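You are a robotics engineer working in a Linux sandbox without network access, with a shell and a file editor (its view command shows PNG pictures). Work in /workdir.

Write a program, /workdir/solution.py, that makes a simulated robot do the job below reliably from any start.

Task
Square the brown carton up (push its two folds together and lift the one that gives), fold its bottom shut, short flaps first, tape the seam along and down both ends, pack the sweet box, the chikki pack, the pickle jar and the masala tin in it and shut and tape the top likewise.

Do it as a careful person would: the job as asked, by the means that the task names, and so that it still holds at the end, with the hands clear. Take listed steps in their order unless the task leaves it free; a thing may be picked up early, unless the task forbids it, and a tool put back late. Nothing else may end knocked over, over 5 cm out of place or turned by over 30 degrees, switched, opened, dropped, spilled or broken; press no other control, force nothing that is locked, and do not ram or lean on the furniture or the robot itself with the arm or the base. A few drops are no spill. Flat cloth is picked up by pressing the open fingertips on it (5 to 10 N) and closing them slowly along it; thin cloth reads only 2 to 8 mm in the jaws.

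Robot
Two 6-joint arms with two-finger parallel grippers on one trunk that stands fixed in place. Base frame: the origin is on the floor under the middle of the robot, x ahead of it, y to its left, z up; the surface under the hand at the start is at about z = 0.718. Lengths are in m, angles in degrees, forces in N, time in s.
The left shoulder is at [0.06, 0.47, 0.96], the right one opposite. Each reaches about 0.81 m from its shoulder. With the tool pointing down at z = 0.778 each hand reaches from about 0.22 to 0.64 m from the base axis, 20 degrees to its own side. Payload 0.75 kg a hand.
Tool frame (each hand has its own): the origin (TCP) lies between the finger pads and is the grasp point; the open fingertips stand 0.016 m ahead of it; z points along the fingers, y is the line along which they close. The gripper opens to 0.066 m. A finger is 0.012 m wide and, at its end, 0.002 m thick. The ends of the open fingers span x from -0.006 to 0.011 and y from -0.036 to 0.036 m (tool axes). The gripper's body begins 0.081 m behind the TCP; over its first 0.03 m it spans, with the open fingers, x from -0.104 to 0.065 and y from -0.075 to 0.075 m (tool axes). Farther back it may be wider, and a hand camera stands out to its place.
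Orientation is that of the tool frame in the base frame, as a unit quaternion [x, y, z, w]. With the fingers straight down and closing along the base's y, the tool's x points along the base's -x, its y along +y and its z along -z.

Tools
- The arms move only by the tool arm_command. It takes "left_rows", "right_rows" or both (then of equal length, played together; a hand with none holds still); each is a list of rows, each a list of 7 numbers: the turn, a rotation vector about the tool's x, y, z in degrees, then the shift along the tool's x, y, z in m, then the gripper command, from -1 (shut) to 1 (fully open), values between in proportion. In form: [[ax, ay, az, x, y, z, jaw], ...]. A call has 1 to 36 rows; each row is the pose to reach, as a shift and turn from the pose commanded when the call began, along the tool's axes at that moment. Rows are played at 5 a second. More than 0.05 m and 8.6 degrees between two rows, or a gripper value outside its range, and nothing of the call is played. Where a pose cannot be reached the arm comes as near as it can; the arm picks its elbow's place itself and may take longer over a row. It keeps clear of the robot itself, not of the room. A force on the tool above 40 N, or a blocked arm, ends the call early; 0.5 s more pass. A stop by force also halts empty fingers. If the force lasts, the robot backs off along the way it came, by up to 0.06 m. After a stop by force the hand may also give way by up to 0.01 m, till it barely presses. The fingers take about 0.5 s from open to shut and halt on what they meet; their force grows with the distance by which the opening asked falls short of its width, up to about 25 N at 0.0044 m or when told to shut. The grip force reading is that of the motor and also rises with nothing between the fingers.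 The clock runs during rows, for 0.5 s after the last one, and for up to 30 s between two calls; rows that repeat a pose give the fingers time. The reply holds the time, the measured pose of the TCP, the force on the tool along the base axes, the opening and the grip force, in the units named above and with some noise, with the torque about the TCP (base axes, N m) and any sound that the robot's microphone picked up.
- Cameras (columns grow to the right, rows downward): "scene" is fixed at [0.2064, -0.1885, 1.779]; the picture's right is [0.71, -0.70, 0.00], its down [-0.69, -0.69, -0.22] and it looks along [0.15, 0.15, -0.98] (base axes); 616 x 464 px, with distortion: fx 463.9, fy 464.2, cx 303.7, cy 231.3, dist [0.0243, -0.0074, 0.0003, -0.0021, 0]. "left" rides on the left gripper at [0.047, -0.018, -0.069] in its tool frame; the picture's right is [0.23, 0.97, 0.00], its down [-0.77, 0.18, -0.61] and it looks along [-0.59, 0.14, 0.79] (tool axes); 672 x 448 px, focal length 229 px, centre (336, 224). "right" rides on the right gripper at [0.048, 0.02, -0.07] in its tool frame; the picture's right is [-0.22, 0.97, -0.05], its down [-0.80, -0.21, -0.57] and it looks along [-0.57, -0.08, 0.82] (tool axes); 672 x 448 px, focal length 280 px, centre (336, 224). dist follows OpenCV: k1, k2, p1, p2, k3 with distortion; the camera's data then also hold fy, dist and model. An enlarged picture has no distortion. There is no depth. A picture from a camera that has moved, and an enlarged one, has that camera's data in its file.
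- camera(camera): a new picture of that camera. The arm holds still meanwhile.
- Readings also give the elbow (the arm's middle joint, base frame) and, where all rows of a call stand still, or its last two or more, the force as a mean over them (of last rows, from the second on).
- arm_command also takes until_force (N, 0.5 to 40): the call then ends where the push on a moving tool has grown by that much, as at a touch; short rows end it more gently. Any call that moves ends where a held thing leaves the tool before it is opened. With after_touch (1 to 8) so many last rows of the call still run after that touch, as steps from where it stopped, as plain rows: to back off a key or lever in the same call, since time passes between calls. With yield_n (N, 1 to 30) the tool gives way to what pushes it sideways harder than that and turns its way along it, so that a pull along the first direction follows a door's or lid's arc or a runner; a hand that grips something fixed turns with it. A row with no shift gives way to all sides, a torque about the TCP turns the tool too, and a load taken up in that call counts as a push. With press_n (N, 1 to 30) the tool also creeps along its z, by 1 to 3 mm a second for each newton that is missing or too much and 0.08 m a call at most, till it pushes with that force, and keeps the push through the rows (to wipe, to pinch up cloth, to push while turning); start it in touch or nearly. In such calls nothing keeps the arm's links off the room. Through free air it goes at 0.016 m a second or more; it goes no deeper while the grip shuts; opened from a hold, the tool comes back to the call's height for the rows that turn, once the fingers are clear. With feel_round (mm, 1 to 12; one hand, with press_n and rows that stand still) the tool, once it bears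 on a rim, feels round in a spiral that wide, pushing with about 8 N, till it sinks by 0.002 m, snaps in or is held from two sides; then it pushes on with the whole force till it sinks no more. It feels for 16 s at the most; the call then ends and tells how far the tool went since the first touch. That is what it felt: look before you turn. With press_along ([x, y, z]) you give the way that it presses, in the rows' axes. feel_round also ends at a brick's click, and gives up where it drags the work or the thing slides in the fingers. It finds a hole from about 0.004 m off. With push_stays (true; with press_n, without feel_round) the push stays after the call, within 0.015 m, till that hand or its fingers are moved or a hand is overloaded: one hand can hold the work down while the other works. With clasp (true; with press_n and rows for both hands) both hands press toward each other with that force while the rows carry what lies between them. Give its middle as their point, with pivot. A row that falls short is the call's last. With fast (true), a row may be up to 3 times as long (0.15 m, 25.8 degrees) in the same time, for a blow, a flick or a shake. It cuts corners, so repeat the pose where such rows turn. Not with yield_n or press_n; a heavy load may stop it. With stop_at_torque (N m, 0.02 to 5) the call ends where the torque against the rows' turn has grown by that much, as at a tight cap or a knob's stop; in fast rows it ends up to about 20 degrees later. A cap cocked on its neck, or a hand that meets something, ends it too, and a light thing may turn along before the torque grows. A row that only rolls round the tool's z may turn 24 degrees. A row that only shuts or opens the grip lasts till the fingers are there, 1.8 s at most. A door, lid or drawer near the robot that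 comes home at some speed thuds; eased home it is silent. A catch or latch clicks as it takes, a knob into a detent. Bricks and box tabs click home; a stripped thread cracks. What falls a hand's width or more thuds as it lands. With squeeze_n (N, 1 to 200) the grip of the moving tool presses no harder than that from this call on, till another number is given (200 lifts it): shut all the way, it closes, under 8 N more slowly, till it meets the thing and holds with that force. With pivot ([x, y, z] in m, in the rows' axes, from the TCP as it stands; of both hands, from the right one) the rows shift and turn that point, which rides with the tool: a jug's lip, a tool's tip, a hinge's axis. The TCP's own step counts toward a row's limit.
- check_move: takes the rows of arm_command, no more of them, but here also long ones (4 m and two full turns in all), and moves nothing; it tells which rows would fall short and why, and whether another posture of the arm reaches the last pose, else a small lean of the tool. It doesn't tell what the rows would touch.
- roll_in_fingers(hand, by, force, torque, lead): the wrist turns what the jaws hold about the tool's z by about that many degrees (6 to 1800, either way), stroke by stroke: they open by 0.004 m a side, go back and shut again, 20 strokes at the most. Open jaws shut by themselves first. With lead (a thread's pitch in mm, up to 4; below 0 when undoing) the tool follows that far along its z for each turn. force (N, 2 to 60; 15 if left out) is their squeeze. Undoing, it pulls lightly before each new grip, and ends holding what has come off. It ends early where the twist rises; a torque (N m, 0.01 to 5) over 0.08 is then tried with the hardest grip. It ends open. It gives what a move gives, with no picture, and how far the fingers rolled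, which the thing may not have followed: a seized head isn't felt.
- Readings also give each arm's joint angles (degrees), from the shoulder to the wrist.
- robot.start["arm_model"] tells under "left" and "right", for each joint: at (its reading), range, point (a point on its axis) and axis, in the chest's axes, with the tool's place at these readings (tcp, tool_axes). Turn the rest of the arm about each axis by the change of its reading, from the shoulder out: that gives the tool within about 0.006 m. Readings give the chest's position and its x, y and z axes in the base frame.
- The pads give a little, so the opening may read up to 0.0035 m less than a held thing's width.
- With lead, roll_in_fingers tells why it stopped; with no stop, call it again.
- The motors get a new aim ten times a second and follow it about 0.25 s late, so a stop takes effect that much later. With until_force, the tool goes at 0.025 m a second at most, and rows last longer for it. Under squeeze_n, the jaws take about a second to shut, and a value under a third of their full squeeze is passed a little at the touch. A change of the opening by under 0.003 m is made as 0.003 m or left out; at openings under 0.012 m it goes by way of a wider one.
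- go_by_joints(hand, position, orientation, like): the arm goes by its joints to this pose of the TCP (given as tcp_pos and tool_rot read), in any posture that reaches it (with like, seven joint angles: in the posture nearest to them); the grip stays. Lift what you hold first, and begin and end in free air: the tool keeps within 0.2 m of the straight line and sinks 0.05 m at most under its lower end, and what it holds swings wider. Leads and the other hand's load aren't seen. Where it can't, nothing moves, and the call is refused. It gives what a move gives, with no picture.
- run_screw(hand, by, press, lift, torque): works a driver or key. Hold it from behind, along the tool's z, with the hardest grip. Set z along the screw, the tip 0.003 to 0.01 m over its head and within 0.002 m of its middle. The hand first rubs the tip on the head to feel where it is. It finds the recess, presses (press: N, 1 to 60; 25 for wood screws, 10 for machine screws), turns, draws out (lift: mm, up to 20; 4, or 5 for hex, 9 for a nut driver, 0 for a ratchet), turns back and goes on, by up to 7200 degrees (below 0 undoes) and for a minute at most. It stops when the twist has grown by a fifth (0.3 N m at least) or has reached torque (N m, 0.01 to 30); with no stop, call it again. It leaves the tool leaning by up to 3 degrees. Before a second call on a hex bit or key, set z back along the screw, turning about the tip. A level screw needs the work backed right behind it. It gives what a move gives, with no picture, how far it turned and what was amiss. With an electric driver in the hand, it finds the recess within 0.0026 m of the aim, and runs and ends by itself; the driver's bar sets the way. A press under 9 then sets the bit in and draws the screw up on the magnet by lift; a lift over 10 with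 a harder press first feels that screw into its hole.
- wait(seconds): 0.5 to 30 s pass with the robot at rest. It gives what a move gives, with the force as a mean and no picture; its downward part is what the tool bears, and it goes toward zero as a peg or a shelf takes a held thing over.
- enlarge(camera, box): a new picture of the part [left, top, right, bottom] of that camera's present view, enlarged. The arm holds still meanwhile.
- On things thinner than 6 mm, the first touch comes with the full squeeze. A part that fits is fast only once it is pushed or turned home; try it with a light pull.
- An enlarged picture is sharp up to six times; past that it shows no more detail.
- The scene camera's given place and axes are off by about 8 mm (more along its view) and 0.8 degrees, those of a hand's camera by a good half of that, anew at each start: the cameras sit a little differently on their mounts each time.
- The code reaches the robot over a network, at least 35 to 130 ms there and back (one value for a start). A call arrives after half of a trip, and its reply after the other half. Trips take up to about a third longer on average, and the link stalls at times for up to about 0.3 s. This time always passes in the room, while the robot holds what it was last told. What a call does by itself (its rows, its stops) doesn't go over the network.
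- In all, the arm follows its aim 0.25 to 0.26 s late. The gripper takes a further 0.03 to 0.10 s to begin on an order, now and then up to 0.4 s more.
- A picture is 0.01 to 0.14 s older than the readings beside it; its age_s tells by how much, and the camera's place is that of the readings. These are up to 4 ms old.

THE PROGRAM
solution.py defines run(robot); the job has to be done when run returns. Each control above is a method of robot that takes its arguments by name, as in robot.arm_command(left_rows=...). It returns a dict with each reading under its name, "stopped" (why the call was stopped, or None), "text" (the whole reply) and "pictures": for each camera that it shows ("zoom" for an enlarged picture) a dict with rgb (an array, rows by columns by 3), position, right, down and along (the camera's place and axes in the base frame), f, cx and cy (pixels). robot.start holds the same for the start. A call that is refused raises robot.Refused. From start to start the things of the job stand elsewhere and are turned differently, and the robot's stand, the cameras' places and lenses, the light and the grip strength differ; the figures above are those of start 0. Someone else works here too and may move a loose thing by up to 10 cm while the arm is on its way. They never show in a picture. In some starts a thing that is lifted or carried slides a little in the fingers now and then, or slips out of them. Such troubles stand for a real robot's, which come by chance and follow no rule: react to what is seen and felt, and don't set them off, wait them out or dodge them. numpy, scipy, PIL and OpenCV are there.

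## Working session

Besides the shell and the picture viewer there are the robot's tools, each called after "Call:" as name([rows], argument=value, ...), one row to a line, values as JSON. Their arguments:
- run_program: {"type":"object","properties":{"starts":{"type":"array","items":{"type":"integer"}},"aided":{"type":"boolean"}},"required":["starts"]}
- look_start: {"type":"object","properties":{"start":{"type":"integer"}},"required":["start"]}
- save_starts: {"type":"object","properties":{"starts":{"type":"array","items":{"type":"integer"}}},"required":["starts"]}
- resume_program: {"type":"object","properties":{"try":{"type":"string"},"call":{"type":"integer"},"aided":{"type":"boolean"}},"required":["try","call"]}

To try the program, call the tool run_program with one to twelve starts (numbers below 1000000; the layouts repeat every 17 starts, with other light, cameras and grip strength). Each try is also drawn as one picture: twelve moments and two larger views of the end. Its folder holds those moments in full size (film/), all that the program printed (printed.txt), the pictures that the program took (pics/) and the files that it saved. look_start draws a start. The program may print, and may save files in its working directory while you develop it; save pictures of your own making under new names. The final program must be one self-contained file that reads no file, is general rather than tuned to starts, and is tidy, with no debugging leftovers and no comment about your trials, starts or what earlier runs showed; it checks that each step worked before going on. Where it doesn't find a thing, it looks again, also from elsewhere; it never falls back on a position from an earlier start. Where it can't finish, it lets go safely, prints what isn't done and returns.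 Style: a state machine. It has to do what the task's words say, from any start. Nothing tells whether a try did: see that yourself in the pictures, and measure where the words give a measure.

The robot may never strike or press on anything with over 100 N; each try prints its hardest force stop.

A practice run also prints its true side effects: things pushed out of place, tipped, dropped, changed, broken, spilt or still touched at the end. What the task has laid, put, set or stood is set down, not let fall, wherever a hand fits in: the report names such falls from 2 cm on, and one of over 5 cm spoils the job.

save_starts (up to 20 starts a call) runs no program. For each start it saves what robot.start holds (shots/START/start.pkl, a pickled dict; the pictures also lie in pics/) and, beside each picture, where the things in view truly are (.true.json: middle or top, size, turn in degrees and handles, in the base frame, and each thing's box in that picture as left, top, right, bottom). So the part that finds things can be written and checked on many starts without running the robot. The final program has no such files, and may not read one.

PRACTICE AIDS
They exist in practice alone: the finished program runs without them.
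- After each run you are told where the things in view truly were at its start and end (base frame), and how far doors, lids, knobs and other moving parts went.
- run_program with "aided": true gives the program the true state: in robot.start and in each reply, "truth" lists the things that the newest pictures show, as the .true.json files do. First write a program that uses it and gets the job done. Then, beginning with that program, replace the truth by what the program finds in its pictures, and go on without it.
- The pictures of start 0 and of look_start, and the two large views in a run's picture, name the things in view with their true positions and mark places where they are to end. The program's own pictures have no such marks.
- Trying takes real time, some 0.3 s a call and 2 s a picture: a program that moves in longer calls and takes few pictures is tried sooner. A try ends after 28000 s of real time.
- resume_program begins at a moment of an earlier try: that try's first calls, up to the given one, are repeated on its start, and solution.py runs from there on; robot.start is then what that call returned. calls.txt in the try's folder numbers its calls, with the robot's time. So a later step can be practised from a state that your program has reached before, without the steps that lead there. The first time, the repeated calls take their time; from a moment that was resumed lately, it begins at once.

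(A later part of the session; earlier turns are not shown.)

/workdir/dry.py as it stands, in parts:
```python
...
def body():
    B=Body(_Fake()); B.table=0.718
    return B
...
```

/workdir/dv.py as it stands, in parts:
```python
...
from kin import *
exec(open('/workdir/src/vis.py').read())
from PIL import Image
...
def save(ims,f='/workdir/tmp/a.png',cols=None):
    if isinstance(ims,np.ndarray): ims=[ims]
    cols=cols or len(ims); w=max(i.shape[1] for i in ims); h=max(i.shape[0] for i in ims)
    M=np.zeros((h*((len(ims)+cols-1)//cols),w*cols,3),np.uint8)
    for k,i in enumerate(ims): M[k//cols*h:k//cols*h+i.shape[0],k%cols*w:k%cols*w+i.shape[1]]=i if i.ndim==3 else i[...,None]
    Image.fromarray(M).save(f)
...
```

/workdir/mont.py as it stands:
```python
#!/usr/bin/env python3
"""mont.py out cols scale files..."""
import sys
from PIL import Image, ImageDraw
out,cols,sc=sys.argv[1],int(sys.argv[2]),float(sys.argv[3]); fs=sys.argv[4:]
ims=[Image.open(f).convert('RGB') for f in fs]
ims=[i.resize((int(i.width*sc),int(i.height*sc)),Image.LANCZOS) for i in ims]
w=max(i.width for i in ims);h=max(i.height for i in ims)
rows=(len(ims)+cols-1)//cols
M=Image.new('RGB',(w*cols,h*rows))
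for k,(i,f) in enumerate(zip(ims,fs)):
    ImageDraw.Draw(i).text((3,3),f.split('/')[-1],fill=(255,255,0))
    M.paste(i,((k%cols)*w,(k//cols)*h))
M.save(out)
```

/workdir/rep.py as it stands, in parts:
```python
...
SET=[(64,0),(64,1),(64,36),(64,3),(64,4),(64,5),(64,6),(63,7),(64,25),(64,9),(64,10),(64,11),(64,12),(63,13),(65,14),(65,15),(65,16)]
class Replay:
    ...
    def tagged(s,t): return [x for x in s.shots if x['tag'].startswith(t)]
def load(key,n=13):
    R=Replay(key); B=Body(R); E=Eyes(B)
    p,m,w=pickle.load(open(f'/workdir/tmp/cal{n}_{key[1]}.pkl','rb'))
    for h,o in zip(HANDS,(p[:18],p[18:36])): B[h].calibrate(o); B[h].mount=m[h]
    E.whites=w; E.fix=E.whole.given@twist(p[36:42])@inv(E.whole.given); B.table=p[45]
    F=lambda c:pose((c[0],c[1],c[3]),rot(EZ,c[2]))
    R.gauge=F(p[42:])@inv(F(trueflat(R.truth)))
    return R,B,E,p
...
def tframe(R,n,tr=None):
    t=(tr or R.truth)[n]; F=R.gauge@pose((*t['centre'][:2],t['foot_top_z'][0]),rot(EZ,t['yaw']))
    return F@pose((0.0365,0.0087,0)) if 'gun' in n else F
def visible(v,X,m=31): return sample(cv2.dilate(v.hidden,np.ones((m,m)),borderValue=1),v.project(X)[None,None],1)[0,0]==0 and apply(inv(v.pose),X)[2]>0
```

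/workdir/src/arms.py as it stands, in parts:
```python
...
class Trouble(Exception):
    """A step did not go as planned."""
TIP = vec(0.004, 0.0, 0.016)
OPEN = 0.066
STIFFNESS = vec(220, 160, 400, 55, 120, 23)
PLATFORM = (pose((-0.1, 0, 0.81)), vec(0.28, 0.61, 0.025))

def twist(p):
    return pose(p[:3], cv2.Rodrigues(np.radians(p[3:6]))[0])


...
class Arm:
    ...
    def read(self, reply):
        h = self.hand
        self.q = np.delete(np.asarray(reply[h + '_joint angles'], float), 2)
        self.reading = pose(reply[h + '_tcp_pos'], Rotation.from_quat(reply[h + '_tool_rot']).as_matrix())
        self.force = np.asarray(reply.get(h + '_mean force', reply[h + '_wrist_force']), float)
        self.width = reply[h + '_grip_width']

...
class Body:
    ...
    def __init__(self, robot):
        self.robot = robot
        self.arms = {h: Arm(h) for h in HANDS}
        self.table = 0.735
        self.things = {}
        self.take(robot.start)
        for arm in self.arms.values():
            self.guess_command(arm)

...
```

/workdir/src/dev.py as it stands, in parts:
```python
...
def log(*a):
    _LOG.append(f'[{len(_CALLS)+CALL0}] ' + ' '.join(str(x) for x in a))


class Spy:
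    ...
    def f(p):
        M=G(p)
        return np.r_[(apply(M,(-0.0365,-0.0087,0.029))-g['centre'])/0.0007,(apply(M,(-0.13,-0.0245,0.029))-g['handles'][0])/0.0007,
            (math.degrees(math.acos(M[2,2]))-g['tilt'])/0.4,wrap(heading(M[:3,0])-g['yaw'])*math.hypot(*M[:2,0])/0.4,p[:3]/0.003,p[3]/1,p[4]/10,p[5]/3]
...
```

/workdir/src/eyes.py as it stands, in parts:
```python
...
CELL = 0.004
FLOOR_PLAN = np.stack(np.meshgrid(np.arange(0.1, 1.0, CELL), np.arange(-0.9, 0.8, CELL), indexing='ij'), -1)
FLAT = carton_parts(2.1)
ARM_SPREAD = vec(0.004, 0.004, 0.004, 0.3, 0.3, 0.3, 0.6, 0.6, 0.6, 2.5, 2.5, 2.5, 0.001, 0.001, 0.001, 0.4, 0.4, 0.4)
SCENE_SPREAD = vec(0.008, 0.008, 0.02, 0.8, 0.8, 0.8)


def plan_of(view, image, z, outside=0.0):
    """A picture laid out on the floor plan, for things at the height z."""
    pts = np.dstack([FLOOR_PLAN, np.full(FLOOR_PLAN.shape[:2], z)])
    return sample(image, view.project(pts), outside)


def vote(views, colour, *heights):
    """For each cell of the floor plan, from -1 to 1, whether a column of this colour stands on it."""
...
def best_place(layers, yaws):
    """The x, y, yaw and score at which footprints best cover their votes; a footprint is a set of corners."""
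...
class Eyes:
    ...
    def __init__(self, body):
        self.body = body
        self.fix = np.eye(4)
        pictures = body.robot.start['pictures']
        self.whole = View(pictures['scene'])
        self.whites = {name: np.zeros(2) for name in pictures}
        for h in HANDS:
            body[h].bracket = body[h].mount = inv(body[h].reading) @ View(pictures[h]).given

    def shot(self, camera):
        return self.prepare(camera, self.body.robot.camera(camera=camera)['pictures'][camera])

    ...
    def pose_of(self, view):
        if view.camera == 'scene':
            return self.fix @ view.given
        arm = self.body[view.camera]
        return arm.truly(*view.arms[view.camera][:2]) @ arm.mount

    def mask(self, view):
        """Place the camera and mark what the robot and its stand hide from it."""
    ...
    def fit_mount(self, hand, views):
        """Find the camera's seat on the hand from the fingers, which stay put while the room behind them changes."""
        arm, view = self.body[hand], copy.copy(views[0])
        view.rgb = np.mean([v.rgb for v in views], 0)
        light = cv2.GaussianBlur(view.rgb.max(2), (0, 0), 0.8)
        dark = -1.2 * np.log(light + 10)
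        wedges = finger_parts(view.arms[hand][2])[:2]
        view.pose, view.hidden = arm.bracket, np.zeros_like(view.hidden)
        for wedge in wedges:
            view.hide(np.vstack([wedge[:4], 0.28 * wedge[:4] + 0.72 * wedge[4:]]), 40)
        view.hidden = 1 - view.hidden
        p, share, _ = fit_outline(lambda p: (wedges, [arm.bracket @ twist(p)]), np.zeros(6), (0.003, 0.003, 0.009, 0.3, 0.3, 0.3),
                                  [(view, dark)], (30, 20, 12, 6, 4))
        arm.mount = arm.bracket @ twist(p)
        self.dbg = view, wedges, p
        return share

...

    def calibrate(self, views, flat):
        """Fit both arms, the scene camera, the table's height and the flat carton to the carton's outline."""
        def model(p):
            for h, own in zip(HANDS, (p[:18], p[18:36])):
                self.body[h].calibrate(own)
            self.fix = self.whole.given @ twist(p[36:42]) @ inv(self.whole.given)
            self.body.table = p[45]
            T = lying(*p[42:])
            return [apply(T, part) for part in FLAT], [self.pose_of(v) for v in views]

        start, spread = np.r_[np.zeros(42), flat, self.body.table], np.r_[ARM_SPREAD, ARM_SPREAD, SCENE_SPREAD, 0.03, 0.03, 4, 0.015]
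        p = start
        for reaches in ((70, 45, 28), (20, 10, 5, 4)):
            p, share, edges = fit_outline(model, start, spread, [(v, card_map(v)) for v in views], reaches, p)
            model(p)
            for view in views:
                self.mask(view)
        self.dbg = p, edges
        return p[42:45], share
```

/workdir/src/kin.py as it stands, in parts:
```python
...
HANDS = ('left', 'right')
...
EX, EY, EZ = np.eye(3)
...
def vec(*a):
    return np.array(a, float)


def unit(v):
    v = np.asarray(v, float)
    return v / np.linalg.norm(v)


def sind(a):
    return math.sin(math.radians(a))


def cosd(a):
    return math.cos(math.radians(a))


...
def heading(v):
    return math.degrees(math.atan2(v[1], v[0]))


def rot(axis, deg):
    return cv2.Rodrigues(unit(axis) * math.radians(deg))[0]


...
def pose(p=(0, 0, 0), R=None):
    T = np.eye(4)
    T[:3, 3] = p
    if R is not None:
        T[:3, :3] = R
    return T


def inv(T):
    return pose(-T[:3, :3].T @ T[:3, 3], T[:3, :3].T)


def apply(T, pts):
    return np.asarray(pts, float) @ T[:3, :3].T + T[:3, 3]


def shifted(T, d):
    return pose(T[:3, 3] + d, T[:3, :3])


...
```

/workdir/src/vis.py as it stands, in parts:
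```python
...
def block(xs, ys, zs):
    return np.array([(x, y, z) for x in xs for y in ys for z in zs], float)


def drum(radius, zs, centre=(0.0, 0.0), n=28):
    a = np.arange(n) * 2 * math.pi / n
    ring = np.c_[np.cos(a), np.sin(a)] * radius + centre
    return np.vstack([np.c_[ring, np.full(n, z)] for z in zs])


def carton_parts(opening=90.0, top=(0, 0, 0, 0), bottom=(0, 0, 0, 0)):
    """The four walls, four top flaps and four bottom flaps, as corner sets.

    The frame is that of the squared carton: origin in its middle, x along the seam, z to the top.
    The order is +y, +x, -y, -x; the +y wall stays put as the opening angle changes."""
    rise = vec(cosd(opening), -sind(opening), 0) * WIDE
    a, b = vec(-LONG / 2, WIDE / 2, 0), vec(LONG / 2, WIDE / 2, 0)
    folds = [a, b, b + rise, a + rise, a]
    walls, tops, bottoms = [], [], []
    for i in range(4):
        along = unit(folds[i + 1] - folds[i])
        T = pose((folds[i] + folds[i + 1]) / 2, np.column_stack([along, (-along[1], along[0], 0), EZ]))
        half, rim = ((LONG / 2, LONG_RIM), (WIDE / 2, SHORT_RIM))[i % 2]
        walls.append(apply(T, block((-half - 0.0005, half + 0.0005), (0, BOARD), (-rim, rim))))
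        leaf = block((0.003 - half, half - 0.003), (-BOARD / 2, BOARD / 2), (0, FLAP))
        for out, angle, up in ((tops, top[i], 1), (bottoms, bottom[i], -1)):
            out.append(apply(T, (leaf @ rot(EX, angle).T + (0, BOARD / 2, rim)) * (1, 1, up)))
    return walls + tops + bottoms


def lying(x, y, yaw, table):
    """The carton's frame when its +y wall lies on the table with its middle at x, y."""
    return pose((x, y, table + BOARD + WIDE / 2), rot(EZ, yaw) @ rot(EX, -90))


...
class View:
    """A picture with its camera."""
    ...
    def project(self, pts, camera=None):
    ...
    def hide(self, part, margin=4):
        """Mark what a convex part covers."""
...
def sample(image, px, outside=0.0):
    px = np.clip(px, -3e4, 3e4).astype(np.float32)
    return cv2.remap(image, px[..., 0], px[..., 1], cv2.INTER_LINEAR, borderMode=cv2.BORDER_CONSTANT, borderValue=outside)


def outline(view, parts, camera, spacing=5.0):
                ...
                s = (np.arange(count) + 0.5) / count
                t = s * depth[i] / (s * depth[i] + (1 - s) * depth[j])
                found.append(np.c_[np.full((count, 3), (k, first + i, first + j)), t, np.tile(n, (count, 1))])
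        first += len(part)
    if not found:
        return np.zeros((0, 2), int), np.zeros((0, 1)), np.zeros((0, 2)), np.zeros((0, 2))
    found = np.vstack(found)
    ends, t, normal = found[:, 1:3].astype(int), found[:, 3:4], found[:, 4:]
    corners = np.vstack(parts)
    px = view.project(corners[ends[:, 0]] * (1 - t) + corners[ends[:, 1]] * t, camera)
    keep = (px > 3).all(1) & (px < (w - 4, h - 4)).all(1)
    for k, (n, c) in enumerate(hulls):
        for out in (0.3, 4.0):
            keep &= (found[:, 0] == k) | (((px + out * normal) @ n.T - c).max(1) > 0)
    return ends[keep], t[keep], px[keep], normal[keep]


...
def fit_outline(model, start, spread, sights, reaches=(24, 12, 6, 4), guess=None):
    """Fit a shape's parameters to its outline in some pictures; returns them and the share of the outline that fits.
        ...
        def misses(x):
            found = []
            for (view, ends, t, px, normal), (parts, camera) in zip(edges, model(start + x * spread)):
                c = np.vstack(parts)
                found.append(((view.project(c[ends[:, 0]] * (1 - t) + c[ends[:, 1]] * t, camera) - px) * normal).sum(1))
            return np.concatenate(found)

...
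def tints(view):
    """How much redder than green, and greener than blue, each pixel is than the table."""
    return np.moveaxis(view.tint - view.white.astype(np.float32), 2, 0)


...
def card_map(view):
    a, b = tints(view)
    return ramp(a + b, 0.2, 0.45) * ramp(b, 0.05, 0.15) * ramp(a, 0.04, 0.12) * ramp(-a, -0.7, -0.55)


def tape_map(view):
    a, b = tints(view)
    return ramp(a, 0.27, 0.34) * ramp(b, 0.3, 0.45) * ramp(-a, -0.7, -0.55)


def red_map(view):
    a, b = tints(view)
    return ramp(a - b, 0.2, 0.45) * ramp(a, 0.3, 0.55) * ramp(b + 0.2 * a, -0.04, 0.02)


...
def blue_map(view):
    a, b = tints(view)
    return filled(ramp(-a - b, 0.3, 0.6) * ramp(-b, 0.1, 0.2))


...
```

View /workdir/tmp/a.png

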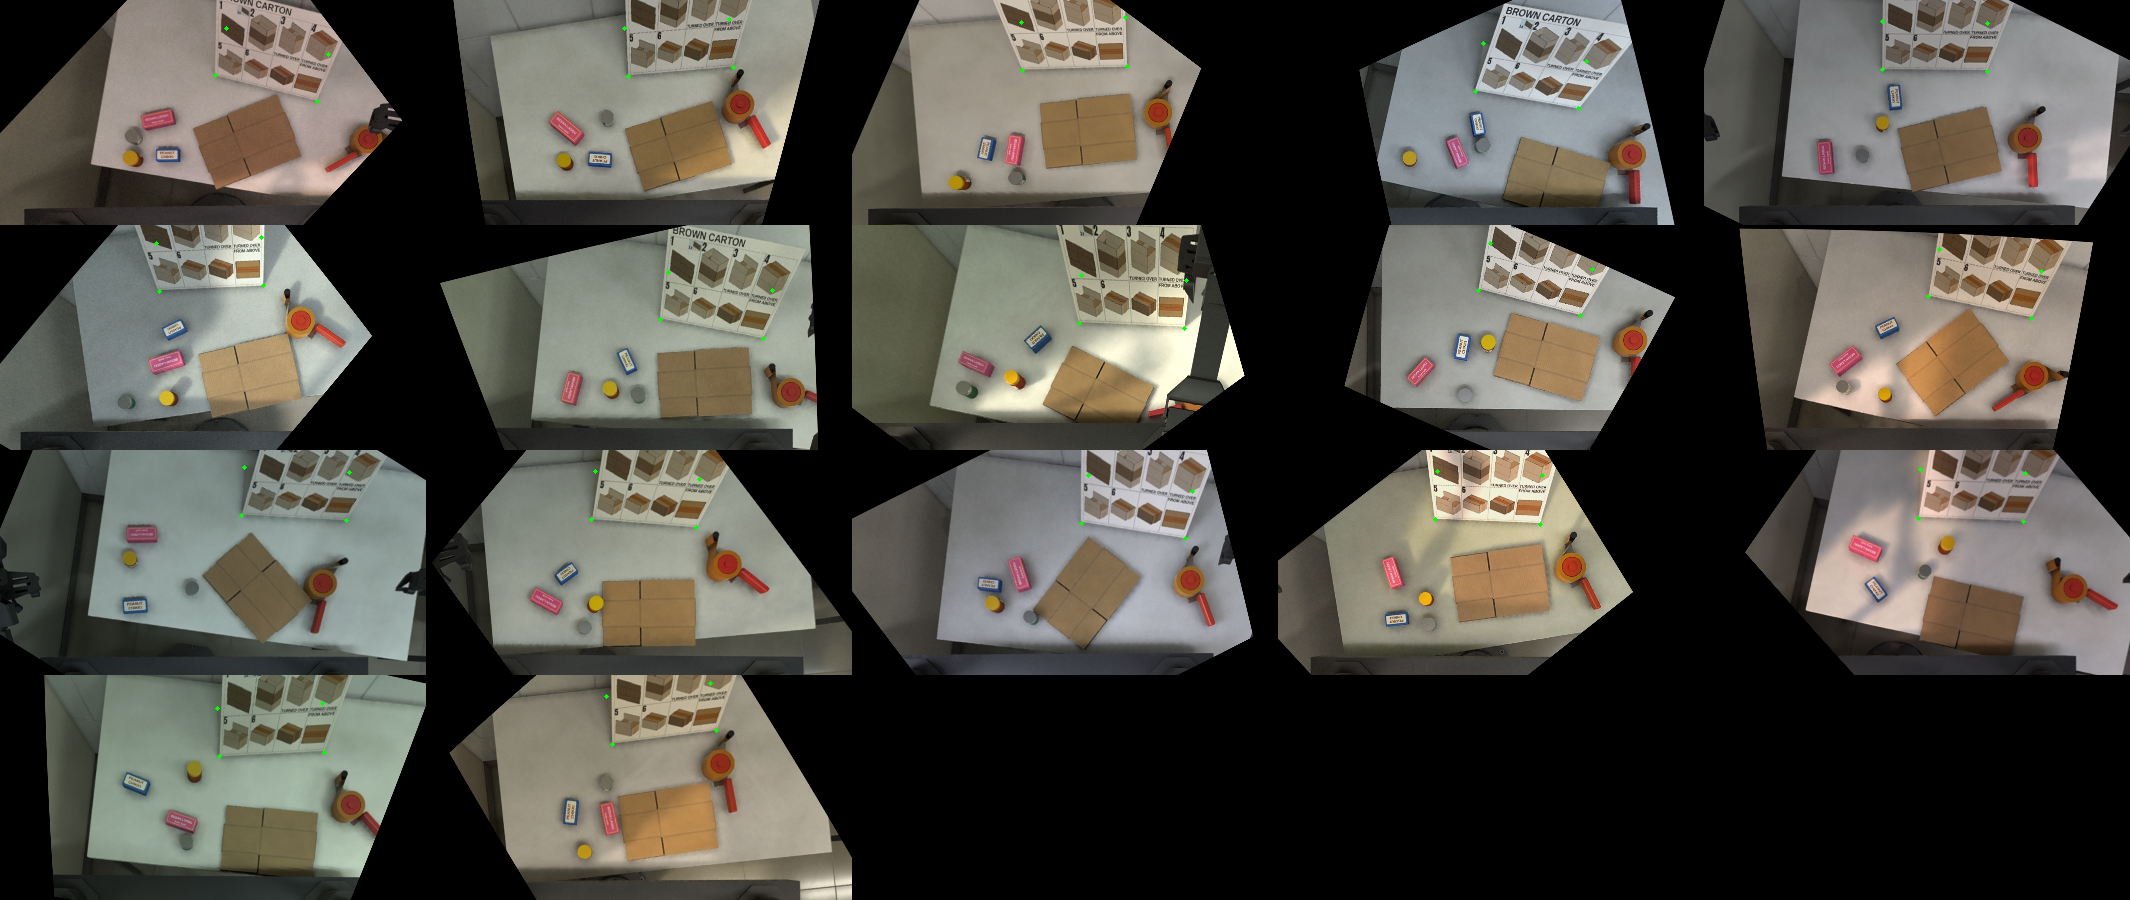

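```bash
cd /workdir && export OMP_NUM_THREADS=1 OPENBLAS_NUM_THREADS=1; python3 - <<'EOF'
s=open('/workdir/src/vis.py').read()
s=s.replace('''def carton_parts(''','''def rounded(xs, ys, zs, radius):
    core = block(*[(lo + radius, hi - radius) for lo, hi in (xs, ys, zs)])
    return np.vstack([core + np.sign(core - core.mean(0)) * unit(d) * radius for d in block((0, 1), (0, 1), (0, 1))[1:]])


def corners(box):
    return apply(box[0], block((-1, 1), (-1, 1), (-1, 1)) * box[1])


def carton_parts(''')
s=s.replace("    corners = np.vstack(parts)\n    px = view.project(corners[ends[:, 0]] * (1 - t) + corners[ends[:, 1]] * t, camera)","    c = np.vstack(parts)\n    px = view.project(c[ends[:, 0]] * (1 - t) + c[ends[:, 1]] * t, camera)")
s+='''

def print_map(view):
    """Where the picture is busy with print."""
    light = np.log(view.rgb.mean(2) + 4)
    strokes = cv2.morphologyEx(light, cv2.MORPH_GRADIENT, np.ones((3, 3))) > 0.25
    return cv2.morphologyEx(strokes.astype(np.float32), cv2.MORPH_CLOSE, cv2.getStructuringElement(cv2.MORPH_ELLIPSE, (25, 25)))
'''
open('/workdir/src/vis.py','w').write(s)
s=open('/workdir/src/eyes.py').read()
s=s.replace('''def plan_of(view, image, z, outside=0.0):
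    """A picture laid out on the floor plan, for things at the height z."""
    pts = np.dstack([FLOOR_PLAN, np.full(FLOOR_PLAN.shape[:2], z)])
    return sample(image, view.project(pts), outside)
''','''def plan_of(view, image, z, outside=0.0, cells=FLOOR_PLAN):
    """A picture laid out on the floor plan, for things at the height z."""
    return sample(image, view.project(np.dstack([cells, np.full(cells.shape[:2], z)])), outside)
''')
s=s.replace('''SCENE_SPREAD = vec(0.008, 0.008, 0.02, 0.8, 0.8, 0.8)
''','''SCENE_SPREAD = vec(0.008, 0.008, 0.02, 0.8, 0.8, 0.8)
GOODS = {'chikki pack': vec(0.089, 0.0495, 0.028), 'sweet box': vec(0.12, 0.052, 0.036),
         'masala tin': vec(0.052, 0.052, 0.046), 'pickle jar': vec(0.0545, 0.0545, 0.0575)}
GUN_RED = [drum(0.0373, (0.0528, 0.053)), rounded((-0.189, -0.06), (-0.037, -0.016), (0.013, 0.045), 0.004)]
GUN_ROLL = [drum(0.054, (0.005, 0.053))]
''')
s=s.replace("""        p, share, _ = fit_outline(lambda p: (wedges, [arm.bracket @ twist(p)]), np.zeros(6), (0.003, 0.003, 0.009, 0.3, 0.3, 0.3),
                                  [(view, dark)], (30, 20, 12, 6, 4))""","""        p, share = fit_outline(lambda p: [(wedges, arm.bracket @ twist(p))], np.zeros(6), (0.004, 0.004, 0.009, 0.3, 0.3, 0.3),
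                               [(view, dark)], (36, 24, 12, 6, 4))""").replace("        self.dbg = view, wedges, p\n","")
a=s.index("    def calibrate(")
s=s[:a]+'''    def calibrate(self, views, flat):
        """Fit the arms, the scene camera and the table's height to the flat carton's outline, in these and all earlier views."""
        series = self.series + [(views, flat)]
        sights = [(v, card_map(v)) for group, _ in series for v in group]

        def model(p):
            self.adopt(p[:43])
            return [(FLAT, inv(lying(*at, p[42])) @ self.pose_of(v)) for (group, _), at in zip(series, p[43:].reshape(-1, 3)) for v in group]

        places = np.concatenate([at for _, at in series])
        start = np.r_[np.zeros(42), TABLE, places]
        spread = np.r_[ARM_SPREAD, ARM_SPREAD, SCENE_SPREAD, 0.015, (0.03, 0.03, 4) * len(series)]
        known = self.known
        p = np.r_[known, places]
        for reaches in ((12,) if self.series else (70, 45, 28), (16, 9, 5, 4)):
            p, share = fit_outline(model, start, spread, sights, reaches, p)
            self.adopt(p[:43])
            for view, _ in sights:
                self.mask(view)
        if share < 0.75:
            self.adopt(known)
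            raise Trouble('the cameras do not agree on the flat carton')
        self.series = [(group, at) for (group, _), at in zip(series, p[43:].reshape(-1, 3))]
        self.dbg = p, share
        return p[-3:]

    def adopt(self, known):
        self.known = known
        for h, own in zip(HANDS, (known[:18], known[18:36])):
            self.body[h].calibrate(own)
        self.fix = self.whole.given @ twist(known[36:42]) @ inv(self.whole.given)
        self.body.table = known[42]

    def find_table(self, view):
        """How far each cell of the floor plan lies inside the table's front and left edges and inside the picture."""
        z = self.body.table
        seen = cv2.erode(1 - plan_of(view, view.hidden, z, 1), np.ones((5, 5)))
        slopes = np.stack(np.gradient(np.log(plan_of(view, view.rgb.mean(2), z) + 4)), -1) * seen[..., None]
        x, y = np.moveaxis(FLOOR_PLAN, 2, 0)
        inside = ndimage.distance_transform_edt(plan_of(view, np.ones_like(view.hidden), z)) * CELL
        for facing, zone in ((180, (x < 0.4) & (np.abs(y) < 0.5)), (90, (y > 0.25) & (x > 0.3) & (x < 0.8))):
            best = (0.0, inside)
            for yaw in np.arange(facing - 25, facing + 25, 0.5):
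                out = vec(cosd(yaw), sind(yaw))
                lines = np.bincount((FLOOR_PLAN[zone] @ out / CELL + 300.5).astype(int), np.clip(-slopes[zone] @ out, -0.08, 0.08))
                if lines.max() > max(best[0], 2.5):
                    best = (lines.max(), (lines.argmax() - 300) * CELL - FLOOR_PLAN @ out)
            inside = np.minimum(inside, best[1])
        self.inside = np.minimum(inside, x - 0.17)

    def find_leaflet(self, view):
        """The leaflet's leaning board, as a box."""
        z = self.body.table
        strips = [(vote([view], print_map, z + 0.265 * t), block((-0.21, 0.21), (0.193 * t - 0.024, 0.193 * t + 0.024), (0,)))
                  for t in (0.1, 0.37, 0.63, 0.9)]
        x, y, yaw, score = best_place(strips, range(-130, -49, 2))
        if score < 0.3:
            raise Trouble('the leaflet is not in sight')
        return pose((x, y, z), rot(EZ, yaw) @ rot(EX, 54)) @ pose((0, 0.164, -0.05)), vec(0.215, 0.17, 0.05)

    def find_gun(self, views):
        """The frame of the tape gun as it lies on the table, or None."""
        z = self.body.table
        layers = [(vote(views, lambda v: np.maximum(red_map(v), tape_map(v)), z + 0.053), GUN_ROLL[0]),
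                  (vote(views, red_map, z + 0.053), GUN_RED[0]), (vote(views, red_map, z + 0.02, z + 0.04), GUN_RED[1])]
        *start, score = best_place(layers, range(-180, 180, 5))
        p, share = fit_outline(lambda p: [(GUN_RED, inv(upright(p[0], p[1], z, p[2])) @ v.pose) for v in views],
                               start, (0.01, 0.01, 5), [(v, red_map(v)) for v in views], (14, 8, 4))
        self.dbg = score, share
        return upright(p[0], p[1], z, p[2]) if score > 0.5 and share > 0.4 else None

    def find_good(self, name, views):
        """The box round one of the goods as it stands on the table, or None."""
        z, size = self.body.table, GOODS[name]
        if name == 'masala tin':
            return self.find_tin(views)
        if name == 'pickle jar':
            colour, shape, yaws, tall = yellow_map, drum(0.482, (0.77, 0.97)) * size, (0,), 0.001
        else:
            colour, yaws, tall = pink_map if name == 'sweet box' else blue_map, range(0, 180, 6), 0.04
            shape = block((-0.5, 0.5), (-0.5, 0.5), (0.02, 0.98)) * size
        votes = np.where(self.inside > 0, vote(views, colour, z + shape[:, 2].min(), z + shape[:, 2].max()), np.float32(-1))
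        *start, score = best_place([(votes, shape)], yaws)
        p, share = fit_outline(lambda p: [([shape * p[3] * (1, 1, p[4])], inv(upright(p[0], p[1], z, p[2])) @ v.pose) for v in views],
                               (*start, 1, 1), (0.01, 0.01, 6, 0.05, tall), [(v, colour(v)) for v in views], (16, 9, 5, 4))
        size = size * p[3] * (1, 1, p[4])
        self.dbg = score, share
        return (upright(p[0], p[1], z + size[2] / 2, p[2]), size / 2) if score > 0.35 and share > 0.45 else None

    def find_tin(self, views):
        """The tin's lid has the table's colour: seek a sharp ring round a plain, colourless disc."""
        cells, tall = cv2.resize(FLOOR_PLAN[15:190, 100:390], None, fx=2.5, fy=2.5), GOODS['masala tin'][2]
        step, z = CELL / 2.5, self.body.table + tall
        grain = plain = 0.0
        for view in views:
            seen = cv2.erode(1 - plan_of(view, view.hidden, z, 1, cells), np.ones((3, 3)))
            gx, gy = np.gradient(np.log(plan_of(view, cv2.GaussianBlur(view.rgb.mean(2), (0, 0), 0.6), z, 0, cells) + 4))
            grain = grain + seen * (gx + 1j * gy) ** 2 / (gx * gx + gy * gy + 0.02 ** 2)
            colourless = plan_of(view, np.hypot(*tints(view)), z, 1, cells) < 0.25
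            plain = np.maximum(plain, seen * colourless * (np.hypot(gx, gy) < 0.05))
        plain = cv2.blur(plain, (19, 19))
        round_about = np.add.outer(np.arange(-21, 22), 1j * np.arange(-21, 22)) * step
        best = (0.0,)
        for radius in np.arange(0.0225, 0.029, 0.001):
            ring = np.exp(-((np.abs(round_about) - radius) / 0.0013) ** 2)
            ring = ring / ring.sum() * np.exp(2j * np.angle(round_about))
            score = (cv2.filter2D(grain.real, -1, ring.real) + cv2.filter2D(grain.imag, -1, ring.imag)) * plain
            best = max(best, (score.max(), radius + 0.0007, *cells.reshape(-1, 2)[score.argmax()]))
        self.dbg = best[0], score[np.linalg.norm(cells - best[2:], axis=2) > 0.05].max()
        return (pose((*best[2:], z - tall / 2)), vec(best[1], best[1], tall / 2)) if best[0] > 0.3 else None
'''
s=s.replace("""        self.fix = np.eye(4)
        pictures""","""        self.series = []
        self.inside = FLOOR_PLAN[..., 0] - 0.17
        pictures""").replace("""View(pictures[h]).given

""","""View(pictures[h]).given
        self.adopt(np.r_[np.zeros(42), TABLE])

""",1)
open('/workdir/src/eyes.py','w').write(s)
s=open('/workdir/src/arms.py').read()
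s=s.replace("OPEN = 0.066\n","OPEN = 0.066\nTABLE = 0.72\n").replace("self.table = 0.735","self.table = TABLE")
open('/workdir/src/arms.py','w').write(s)
s=open('/workdir/src/kin.py').read()
s=s.replace("def inv(T):","def upright(x, y, z, yaw):\n    return pose((x, y, z), rot(EZ, yaw))\n\n\ndef inv(T):")
open('/workdir/src/kin.py','w').write(s)
EOF
cat > tmp/t2.py <<'EOF'
import sys; sys.path.insert(0,'/workdir')
from rep import *
from multiprocessing import Pool
cv2.setNumThreads(1)
def one(key):
    R,B,E,p=load(key,8); S=[R.view(E,s) for s in R.shots[:4]]; v=S[0]; out={}
    E.find_table(v); L=E.find_leaflet(v)
    im=plan_of(v,v.rgb,B.table); im=np.clip(im*150/np.percentile(im,80),0,255).astype(np.uint8); im[np.abs(E.inside)<0.003]=(255,0,0)
    D=inv(tframe(R,'leaflet'))@L[0]; out['leaf']=np.r_[apply(D,(0,-0.164,0.05))[:2]*1000+(0,96.5),heading(D[:3,0])]
    def err(n,f):
        if f is None: return np.r_[[np.nan]*6,E.dbg]
        D=inv(tframe(R,n))@f[0]; return np.r_[D[:2,3]*1000,(heading(D[:3,0])+90)%180-90 if n[0] in 'cs' else 0,(2*f[1]-R.truth[n]['size'])*1000,E.dbg]
    for n in GOODS:
        out[n+' whole']=err(n,E.find_good(n,S[:1])); out[n+' zoom']=err(n,E.find_good(n,[S[1],S[3]])); out[n+' hover']=err(n,E.find_good(n,[R.view(E,R.tagged('good '+n)[0])]))
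    for k,V in (('all',[S[0]]+[R.view(E,s) for s in R.tagged('cal right')[:8]]),('scene',S[:1]),('near',[R.view(E,R.tagged('gun')[0])])):
        G=E.find_gun(V); D=inv(tframe(R,'red tape gun'))@G if G is not None else np.eye(4)*np.nan; out['gun '+k]=np.r_[D[:2,3]*1000,heading(D[:3,0]),E.dbg]
    return im[::-1,::-1],out
r=Pool(2).map(one,SET,1); save([x[0] for x in r],cols=5)
for k in r[0][1]:
    A=np.array([x[1][k] for x in r]); print(k,'miss',[SET[i][1] for i in np.nonzero(np.isnan(A[:,0]))[0]],'mean',np.nanmean(A,0).round(1),'max',np.nanmax(np.abs(A),0).round(2),'min',A[:,-2:].min(0).round(2))
EOF
time python3 tmp/t2.py
```

```text
leaf miss [] mean [ 3.7 -5.5  2.7] max [37.23 24.85 11.42] min [-24.85 -11.42]
chikki pack whole miss [7] mean [ 0.5  0.  -0.9 -4.3 -2.4 -1.9  0.6  0.8] max [ 4.69  4.95  7.03 11.29  6.44  4.71  0.82  1.  ] min [0. 0.]
chikki pack zoom miss [] mean [ 0.1  0.1 -0.2 -0.8 -0.4 -0.7  0.7  1. ] max [3.26 1.88 0.57 1.93 1.35 2.98 0.85 1.  ] min [0.51 0.85]
chikki pack hover miss [25] mean [-0.4 -0.2 -0.  -1.  -0.5 -0.9  0.6  0.9] max [4.11 1.81 0.56 2.64 1.54 3.47 0.87 1.  ] min [0.02 0.16]
sweet box whole miss [] mean [ 0.6 -0.3  0.  -5.3 -2.3 -2.1  0.6  0.9] max [ 6.88  3.46  2.45 13.11  5.35  6.36  0.84  1.  ] min [0.37 0.62]
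sweet box zoom miss [] mean [ 0.1 -0.1 -0.1 -2.4 -1.  -1.4  0.7  1. ] max [3.78 2.42 0.8  4.15 2.06 5.4  0.88 1.  ] min [0.48 0.87]
sweet box hover miss [] mean [ 0.5 -0.3  0.1 -1.7 -0.7 -1.   0.7  1. ] max [6.35 3.74 0.75 5.14 1.96 4.89 0.83 1.  ] min [0.5  0.95]
masala tin whole miss [] mean [0.2 0.8 0.  2.2 2.2 0.2 0.7 0.4] max [6.19 7.25 0.   8.4  8.4  4.   0.91 0.47] min [0.49 0.31]
masala tin zoom miss [] mean [-18.5  -0.5   0.    1.6   1.6   0.2   0.9   0.5] max [272.77 254.67   0.     8.4    8.4    4.     1.8    0.68] min [0.64 0.34]
masala tin hover miss [] mean [ 0.3 -0.1  0.   0.2  0.2  0.2  0.8  0.3] max [3.98 3.99 0.   4.4  4.4  4.   0.92 0.41] min [0.34 0.23]
pickle jar whole miss [] mean [ 0.2 -0.5  0.  -0.1 -0.1 -0.2  0.6  1. ] max [3.39 4.24 0.   2.49 2.49 2.37 0.8  1.  ] min [0.37 0.89]
pickle jar zoom miss [] mean [ 0.2 -0.6  0.   0.1  0.1 -0.   0.6  1. ] max [3.32 3.19 0.   1.71 1.71 1.38 0.75 1.  ] min [0.39 0.97]
pickle jar hover miss [9, 13] mean [ 0.7  0.1  0.  -0.2 -0.2 -0.2  0.6  1. ] max [5.36 2.27 0.   0.82 0.82 0.87 0.76 1.  ] min [0.31 0.95]
gun all miss [] mean [-0.   0.7 -0.   0.7  0.9] max [1.56 1.74 0.46 0.76 0.98] min [0.56 0.86]
gun scene miss [0, 7] mean [-0.6  1.7  0.2  0.6  0.9] max [1.91 3.17 1.38 0.69 1.  ] min [0.07 0.  ]
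gun near miss [] mean [-0.   0.8  0.3  0.6  1. ] max [2.94 1.86 0.81 0.75 1.  ] min [0.53 0.76]
real	0m45.081s
user	1m22.416s
sys	0m1.736s
```

View /workdir/tmp/a.png

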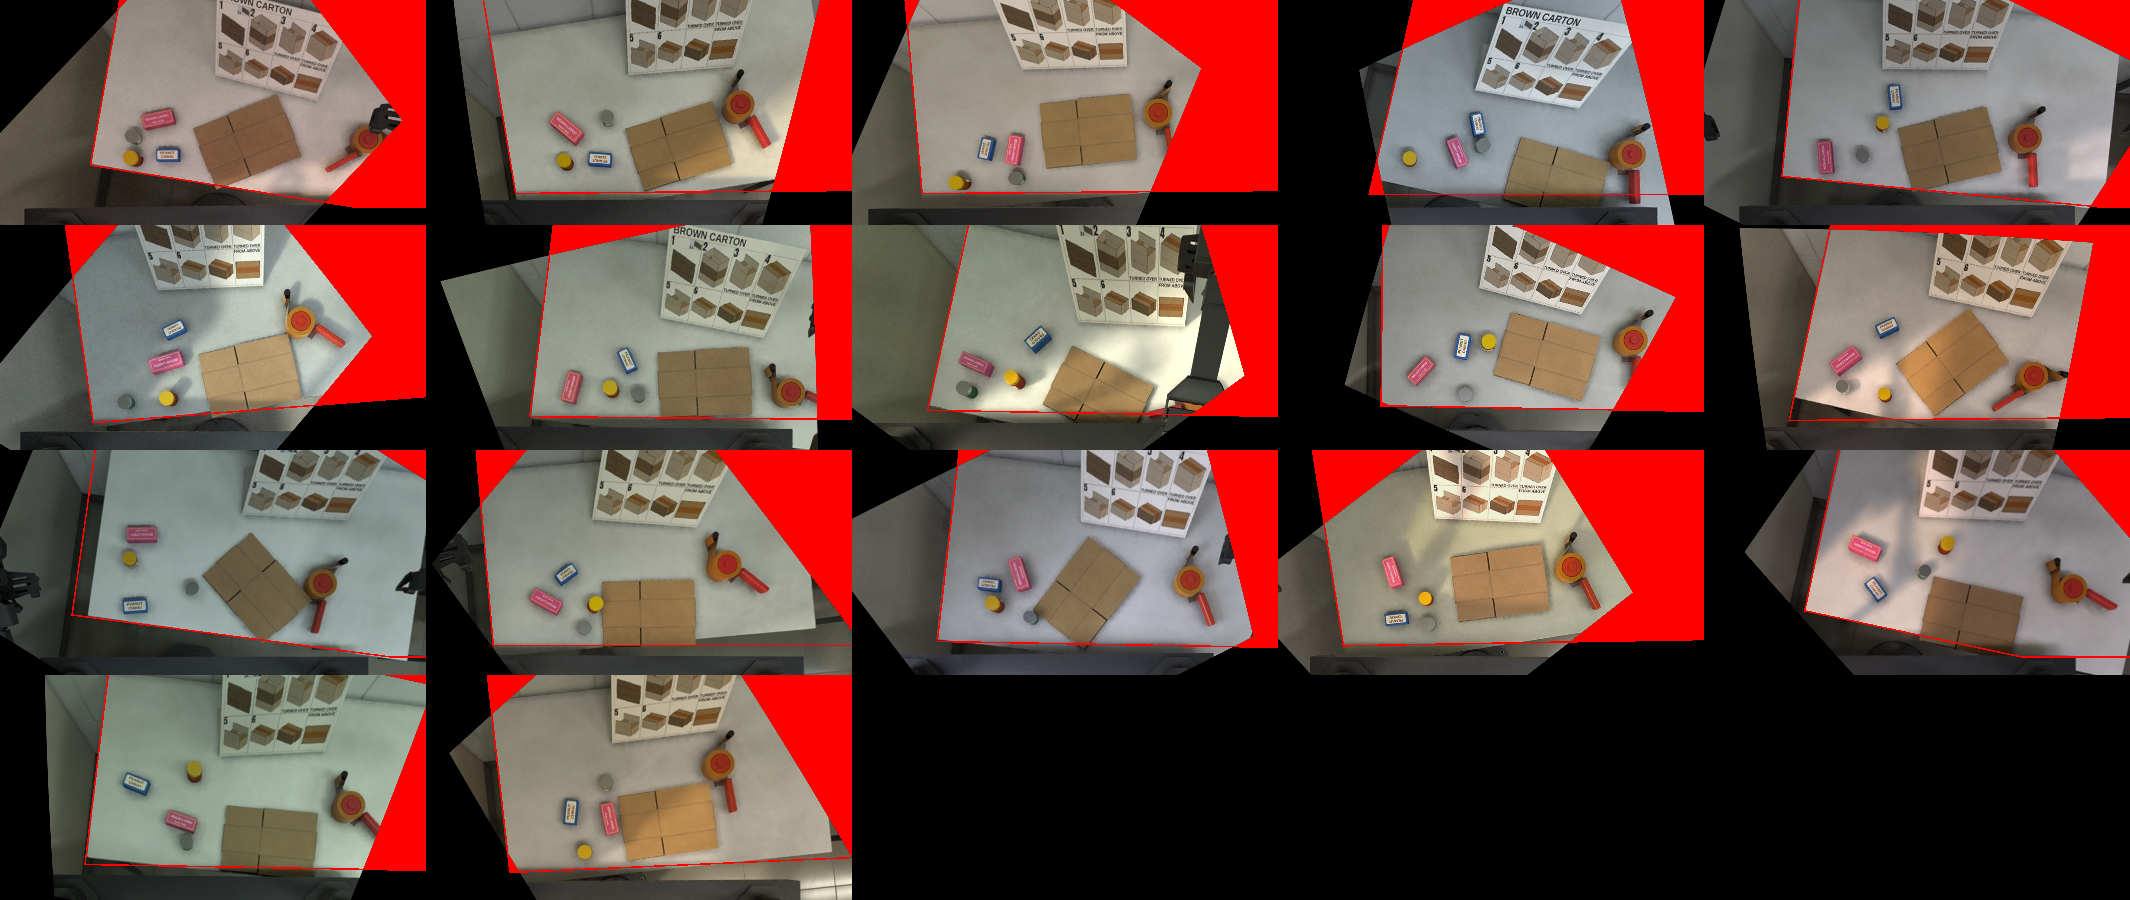

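```bash
cd /workdir && export OMP_NUM_THREADS=1 OPENBLAS_NUM_THREADS=1; python3 - <<'EOF'
s=open('/workdir/src/eyes.py').read()
a=s.index("    def find_table("); b=s.index("    def find_gun(")
s=s[:a]+'''    def find_table(self, view):
        """How far each cell of the floor plan lies inside the table's front and left edges and inside the picture."""
        z = self.body.table
        light = plan_of(view, view.rgb.mean(2), z)
        slopes = np.stack(np.gradient(cv2.GaussianBlur(light / np.percentile(light, 90), (0, 0), 1)), -1)
        slopes *= cv2.erode(1 - plan_of(view, view.hidden, z, 1), np.ones((7, 7)))[..., None]
        x, y = np.moveaxis(FLOOR_PLAN, 2, 0)

        def edge(facing, zone):
            out = vec(cosd(facing), sind(facing))
            lines = np.bincount((FLOOR_PLAN[zone] @ out * 1000 + 1000.5).astype(int), np.clip(-slopes[zone] @ out, -0.1, 0.1))
            lines = ndimage.gaussian_filter1d(lines, 4)
            return lines.max(), out, np.argmax(lines > 0.7 * lines.max()) / 1000 - 1

        edges = max(([edge(180 + yaw, (x < 0.4) & (np.abs(y) < 0.5)), edge(90 + yaw, (y > 0.25) & (np.abs(x - 0.55) < 0.25))]
                     for yaw in np.arange(-25, 25, 0.5)), key=lambda pair: pair[0][0] + pair[1][0])
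        limits = [at - FLOOR_PLAN @ out for strength, out, at in edges if strength > 0.3]
        self.inside = np.min([x - 0.17, ndimage.distance_transform_edt(light > 0) * CELL, *limits], 0)

    def find_leaflet(self, view):
        """The box round the leaflet's leaning board: roughly by its print, then by its lower and side edges."""
        z = self.body.table
        strips = [(vote([view], print_map, z + 0.265 * t), block((-0.21, 0.21), (0.193 * t - 0.024, 0.193 * t + 0.024), (0,)))
                  for t in (0.1, 0.37, 0.63, 0.9)]
        x, y, yaw, score = best_place(strips, range(-130, -49, 3))
        if score < 0.2:
            raise Trouble('the leaflet is not in sight')
        light = np.where(view.hidden, np.nan, np.log(cv2.GaussianBlur(view.rgb.mean(2), (0, 0), 0.8) + 4)).astype(np.float32)
        sides = np.array([np.linspace(a, b, 30) for a, b in (((-0.2, 0, 0), (0.2, 0, 0)), ((-0.21, 0, 0), (-0.21, 0.3, 0)), ((0.21, 0, 0), (0.21, 0.3, 0)))])
        inward = vec(EY, EX, -EX)[:, None] * 0.003
        shifts = block(*[np.arange(-0.05, 0.05, 0.003)] * 2, (0,))
        best = (-1.0, None)
        for turn in range(-15, 16):
            board = upright(x, y, z, yaw + turn) @ pose(R=rot(EX, 54))
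            within, beyond = (sample(light, view.project(apply(board, p.reshape(-1, 3)) + shifts[:, None]), np.nan) for p in (sides + inward, sides - inward))
            score = np.clip(np.nan_to_num(within - beyond), -0.1, 0.1).mean(1)
            if score.max() > best[0]:
                best = (score.max(), shifted(board, shifts[score.argmax()]))
        return best[1] @ pose((0, 0.164, -0.05)), vec(0.215, 0.17, 0.05)

'''+s[b:]
s=s.replace("score > 0.35 and share > 0.45","score > 0.1 and share > 0.5").replace("score > 0.5 and share > 0.4","score > 0.35 and share > 0.5")
a=s.index("    def find_tin(")
s=s[:a]+'''    def find_tin(self, view):
        """The tin's lid has the table's colour: seek a sharp ring round a plain, colourless disc."""
        cells, step = cv2.resize(FLOOR_PLAN[15:190, 100:390], None, fx=2.5, fy=2.5), CELL / 2.5
        tall = GOODS['masala tin'][2]
        z = self.body.table + tall
        gx, gy = np.gradient(np.log(plan_of(view, cv2.GaussianBlur(view.rgb.mean(2), (0, 0), 0.6), z, 0, cells) + 4))
        grain = (gx + 1j * gy) ** 2 / (gx * gx + gy * gy + 0.012 ** 2)
        bare = copy.copy(view)
        bare.hidden = view.hidden | (np.hypot(*tints(view)) > 0.25)
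        for name, box in self.body.things.items():
            if name in ('leaflet', 'chikki pack'):
                bare.hide(corners(box))
        plain = cv2.blur((1.0 - plan_of(bare, bare.hidden, z, 1, cells)) * (np.hypot(gx, gy) < 0.06), (19, 19))
        plain *= cv2.resize(self.inside[15:190, 100:390], None, fx=2.5, fy=2.5) >= 0
        round_about = np.add.outer(np.arange(-21, 22), 1j * np.arange(-21, 22)) * step
        best = (0.0,)
        for radius in np.arange(0.0225, 0.029, 0.001):
            ring = np.exp(-((np.abs(round_about) - radius) / 0.0013) ** 2)
            ring = ring / ring.sum() * np.exp(2j * np.angle(round_about))
            score = (cv2.filter2D(grain.real, -1, ring.real) + cv2.filter2D(grain.imag, -1, ring.imag)) * plain
            best = max(best, (score.max(), radius + 0.0005, *cells.reshape(-1, 2)[score.argmax()]))
        self.dbg = best[0], score[np.linalg.norm(cells - best[2:], axis=2) > 0.05].max()
        return (pose((*best[2:], z - tall / 2)), vec(best[1], best[1], tall / 2)) if best[0] > 0.4 else None
'''
s=s.replace("def find_good(self, name, views):","def find_good(self, name, view):").replace("self.find_tin(views)","self.find_tin(view)").replace("np.where(self.inside > 0, vote(views, colour,","np.where(self.inside >= 0, vote([view], colour,")
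s=s.replace("""inv(upright(p[0], p[1], z, p[2])) @ v.pose) for v in views],
                               (*start, 1, 1), (0.01, 0.01, 6, 0.05, tall), [(v, colour(v)) for v in views],""","""inv(upright(p[0], p[1], z, p[2])) @ view.pose)],
                               (*start, 1, 1), (0.01, 0.01, 6, 0.05, tall), [(view, colour(view))],""").replace("shape = block((-0.5, 0.5), (-0.5, 0.5), (0.02, 0.98)) * size","shape = rounded(*(size[:, None] * ((-0.5, 0.5), (-0.5, 0.5), (0, 1))), 0.002)").replace("range(0, 180, 6), 0.04","range(0, 180, 6), 0.025")
open('/workdir/src/eyes.py','w').write(s)
s=open('/workdir/tmp/t2.py').read()
s=s.replace("E.find_good(n,S[:1])","E.find_good(n,S[0])").replace("E.find_good(n,[S[1],S[3]])","E.find_good(n,S[1] if visible(S[1],tframe(R,n)[:3,3],81) else S[3])").replace("[R.view(E,R.tagged('good '+n)[0])]))","R.view(E,R.tagged('good '+n)[0])))").replace("L=E.find_leaflet(v)","L=B.things['leaflet']=E.find_leaflet(v); B.things['chikki pack']=(tframe(R,'chikki pack')@pose((0,0,0.014)),GOODS['chikki pack']/2)")
s+="\nprint(np.array([[x[1]['masala tin '+k][-2:] for x in r] for k in ('whole','zoom','hover')]).transpose(0,2,1).round(2))\nR,B,E,p=load((64,25)); v=R.view(E,R.tagged('good chikki')[0]); save([v.rgb.astype(np.uint8),(blue_map(v)*255).astype(np.uint8)],'tmp/b.png')"
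s=s.replace("im[np.abs(E.inside)<0.003]","im[np.abs(E.inside-0.003)<0.0025]")
open('/workdir/tmp/t2.py','w').write(s)
EOF
time python3 tmp/t2.py; python3 mont.py tmp/c.png 1 0.7 tmp/a.png tmp/b.png
```

```text
leaf miss [] mean [ 2.8  1.3 -0.7] max [9.11 6.36 3.2 ] min [-2.49 -3.2 ]
chikki pack whole miss [7] mean [ 0.3  0.  -1.2 -3.9 -2.2 -1.7  0.6  0.8] max [4.6  4.55 6.78 9.13 5.09 4.47 0.81 1.  ] min [0. 0.]
chikki pack zoom miss [] mean [ 0.3  0.1 -0.2 -0.1 -0.  -0.5  0.6  0.9] max [3.25 1.9  0.67 1.62 1.18 3.05 0.84 1.  ] min [0.44 0.76]
chikki pack hover miss [25] mean [-0.4 -0.2 -0.  -0.2 -0.1 -0.7  0.6  0.9] max [3.85 1.83 0.63 2.25 1.64 3.18 0.86 1.  ] min [0.01 0.19]
sweet box whole miss [] mean [ 0.4 -0.3  0.2 -4.5 -1.9 -1.7  0.6  0.9] max [ 7.08  3.42  1.95 12.31  5.    5.81  0.83  1.  ] min [0.34 0.67]
sweet box zoom miss [] mean [ 0.3 -0.  -0.2 -1.9 -0.8 -1.   0.7  1. ] max [3.69 2.43 0.92 5.06 2.49 4.46 0.85 1.  ] min [0.43 0.83]
sweet box hover miss [] mean [ 0.4 -0.2  0.1 -1.  -0.4 -0.7  0.7  1. ] max [6.14 3.42 0.74 4.21 1.51 4.56 0.82 1.  ] min [0.47 0.96]
masala tin whole miss [] mean [0.3 0.7 0.  2.1 2.1 0.2 0.8 0.4] max [6.19 6.62 0.   8.   8.   4.   0.94 0.5 ] min [0.59 0.3 ]
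masala tin zoom miss [] mean [-0.1  0.4  0.   0.6  0.6  0.2  0.8  0.3] max [3.37 2.21 0.   8.   8.   4.   0.93 0.56] min [0.68 0.25]
masala tin hover miss [] mean [0.3 0.2 0.  0.4 0.4 0.2 0.8 0.4] max [5.57 4.51 0.   6.   6.   4.   0.93 0.44] min [0.43 0.29]
pickle jar whole miss [] mean [ 0.2 -0.5  0.  -0.1 -0.1 -0.2  0.6  1. ] max [3.39 4.24 0.   2.49 2.49 2.37 0.8  1.  ] min [0.37 0.89]
pickle jar zoom miss [] mean [ 0.2 -0.6  0.   0.   0.  -0.   0.6  1. ] max [3.32 3.19 0.   1.53 1.53 1.38 0.75 1.  ] min [0.39 0.97]
pickle jar hover miss [] mean [ 0.6  0.1  0.  -0.1 -0.1 -0.2  0.6  1. ] max [5.36 2.27 0.   0.82 0.82 0.87 0.76 1.  ] min [0.31 0.95]
gun all miss [] mean [-0.   0.7 -0.   0.7  0.9] max [1.56 1.74 0.46 0.76 0.98] min [0.56 0.86]
gun scene miss [7] mean [-0.7  1.7  0.1  0.6  0.9] max [1.97 3.17 1.38 0.69 1.  ] min [0.07 0.  ]
gun near miss [] mean [-0.   0.8  0.3  0.6  1. ] max [2.94 1.86 0.81 0.75 1.  ] min [0.53 0.76]
[[[0.67 0.74 0.79 0.81 0.81 0.8  0.76 0.82 0.79 0.94 0.88 0.8  0.8  0.65 0.94 0.7  0.59]
  [0.35 0.36 0.36 0.37 0.31 0.42 0.38 0.5  0.3  0.38 0.34 0.38 0.35 0.32 0.36 0.34 0.41]]

 [[0.7  0.79 0.77 0.75 0.73 0.73 0.74 0.77 0.74 0.88 0.79 0.73 0.82 0.68 0.93 0.72 0.68]
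  [0.28 0.35 0.31 0.34 0.29 0.56 0.35 0.35 0.25 0.32 0.28 0.41 0.3  0.33 0.4  0.33 0.39]]

 [[0.79 0.43 0.73 0.92 0.86 0.7  0.81 0.89 0.76 0.83 0.93 0.79 0.77 0.79 0.9  0.71 0.65]
  [0.31 0.35 0.31 0.38 0.34 0.37 0.44 0.39 0.29 0.35 0.36 0.39 0.37 0.33 0.44 0.32 0.39]]]
real	0m46.104s
user	1m24.359s
sys	0m1.645s
```

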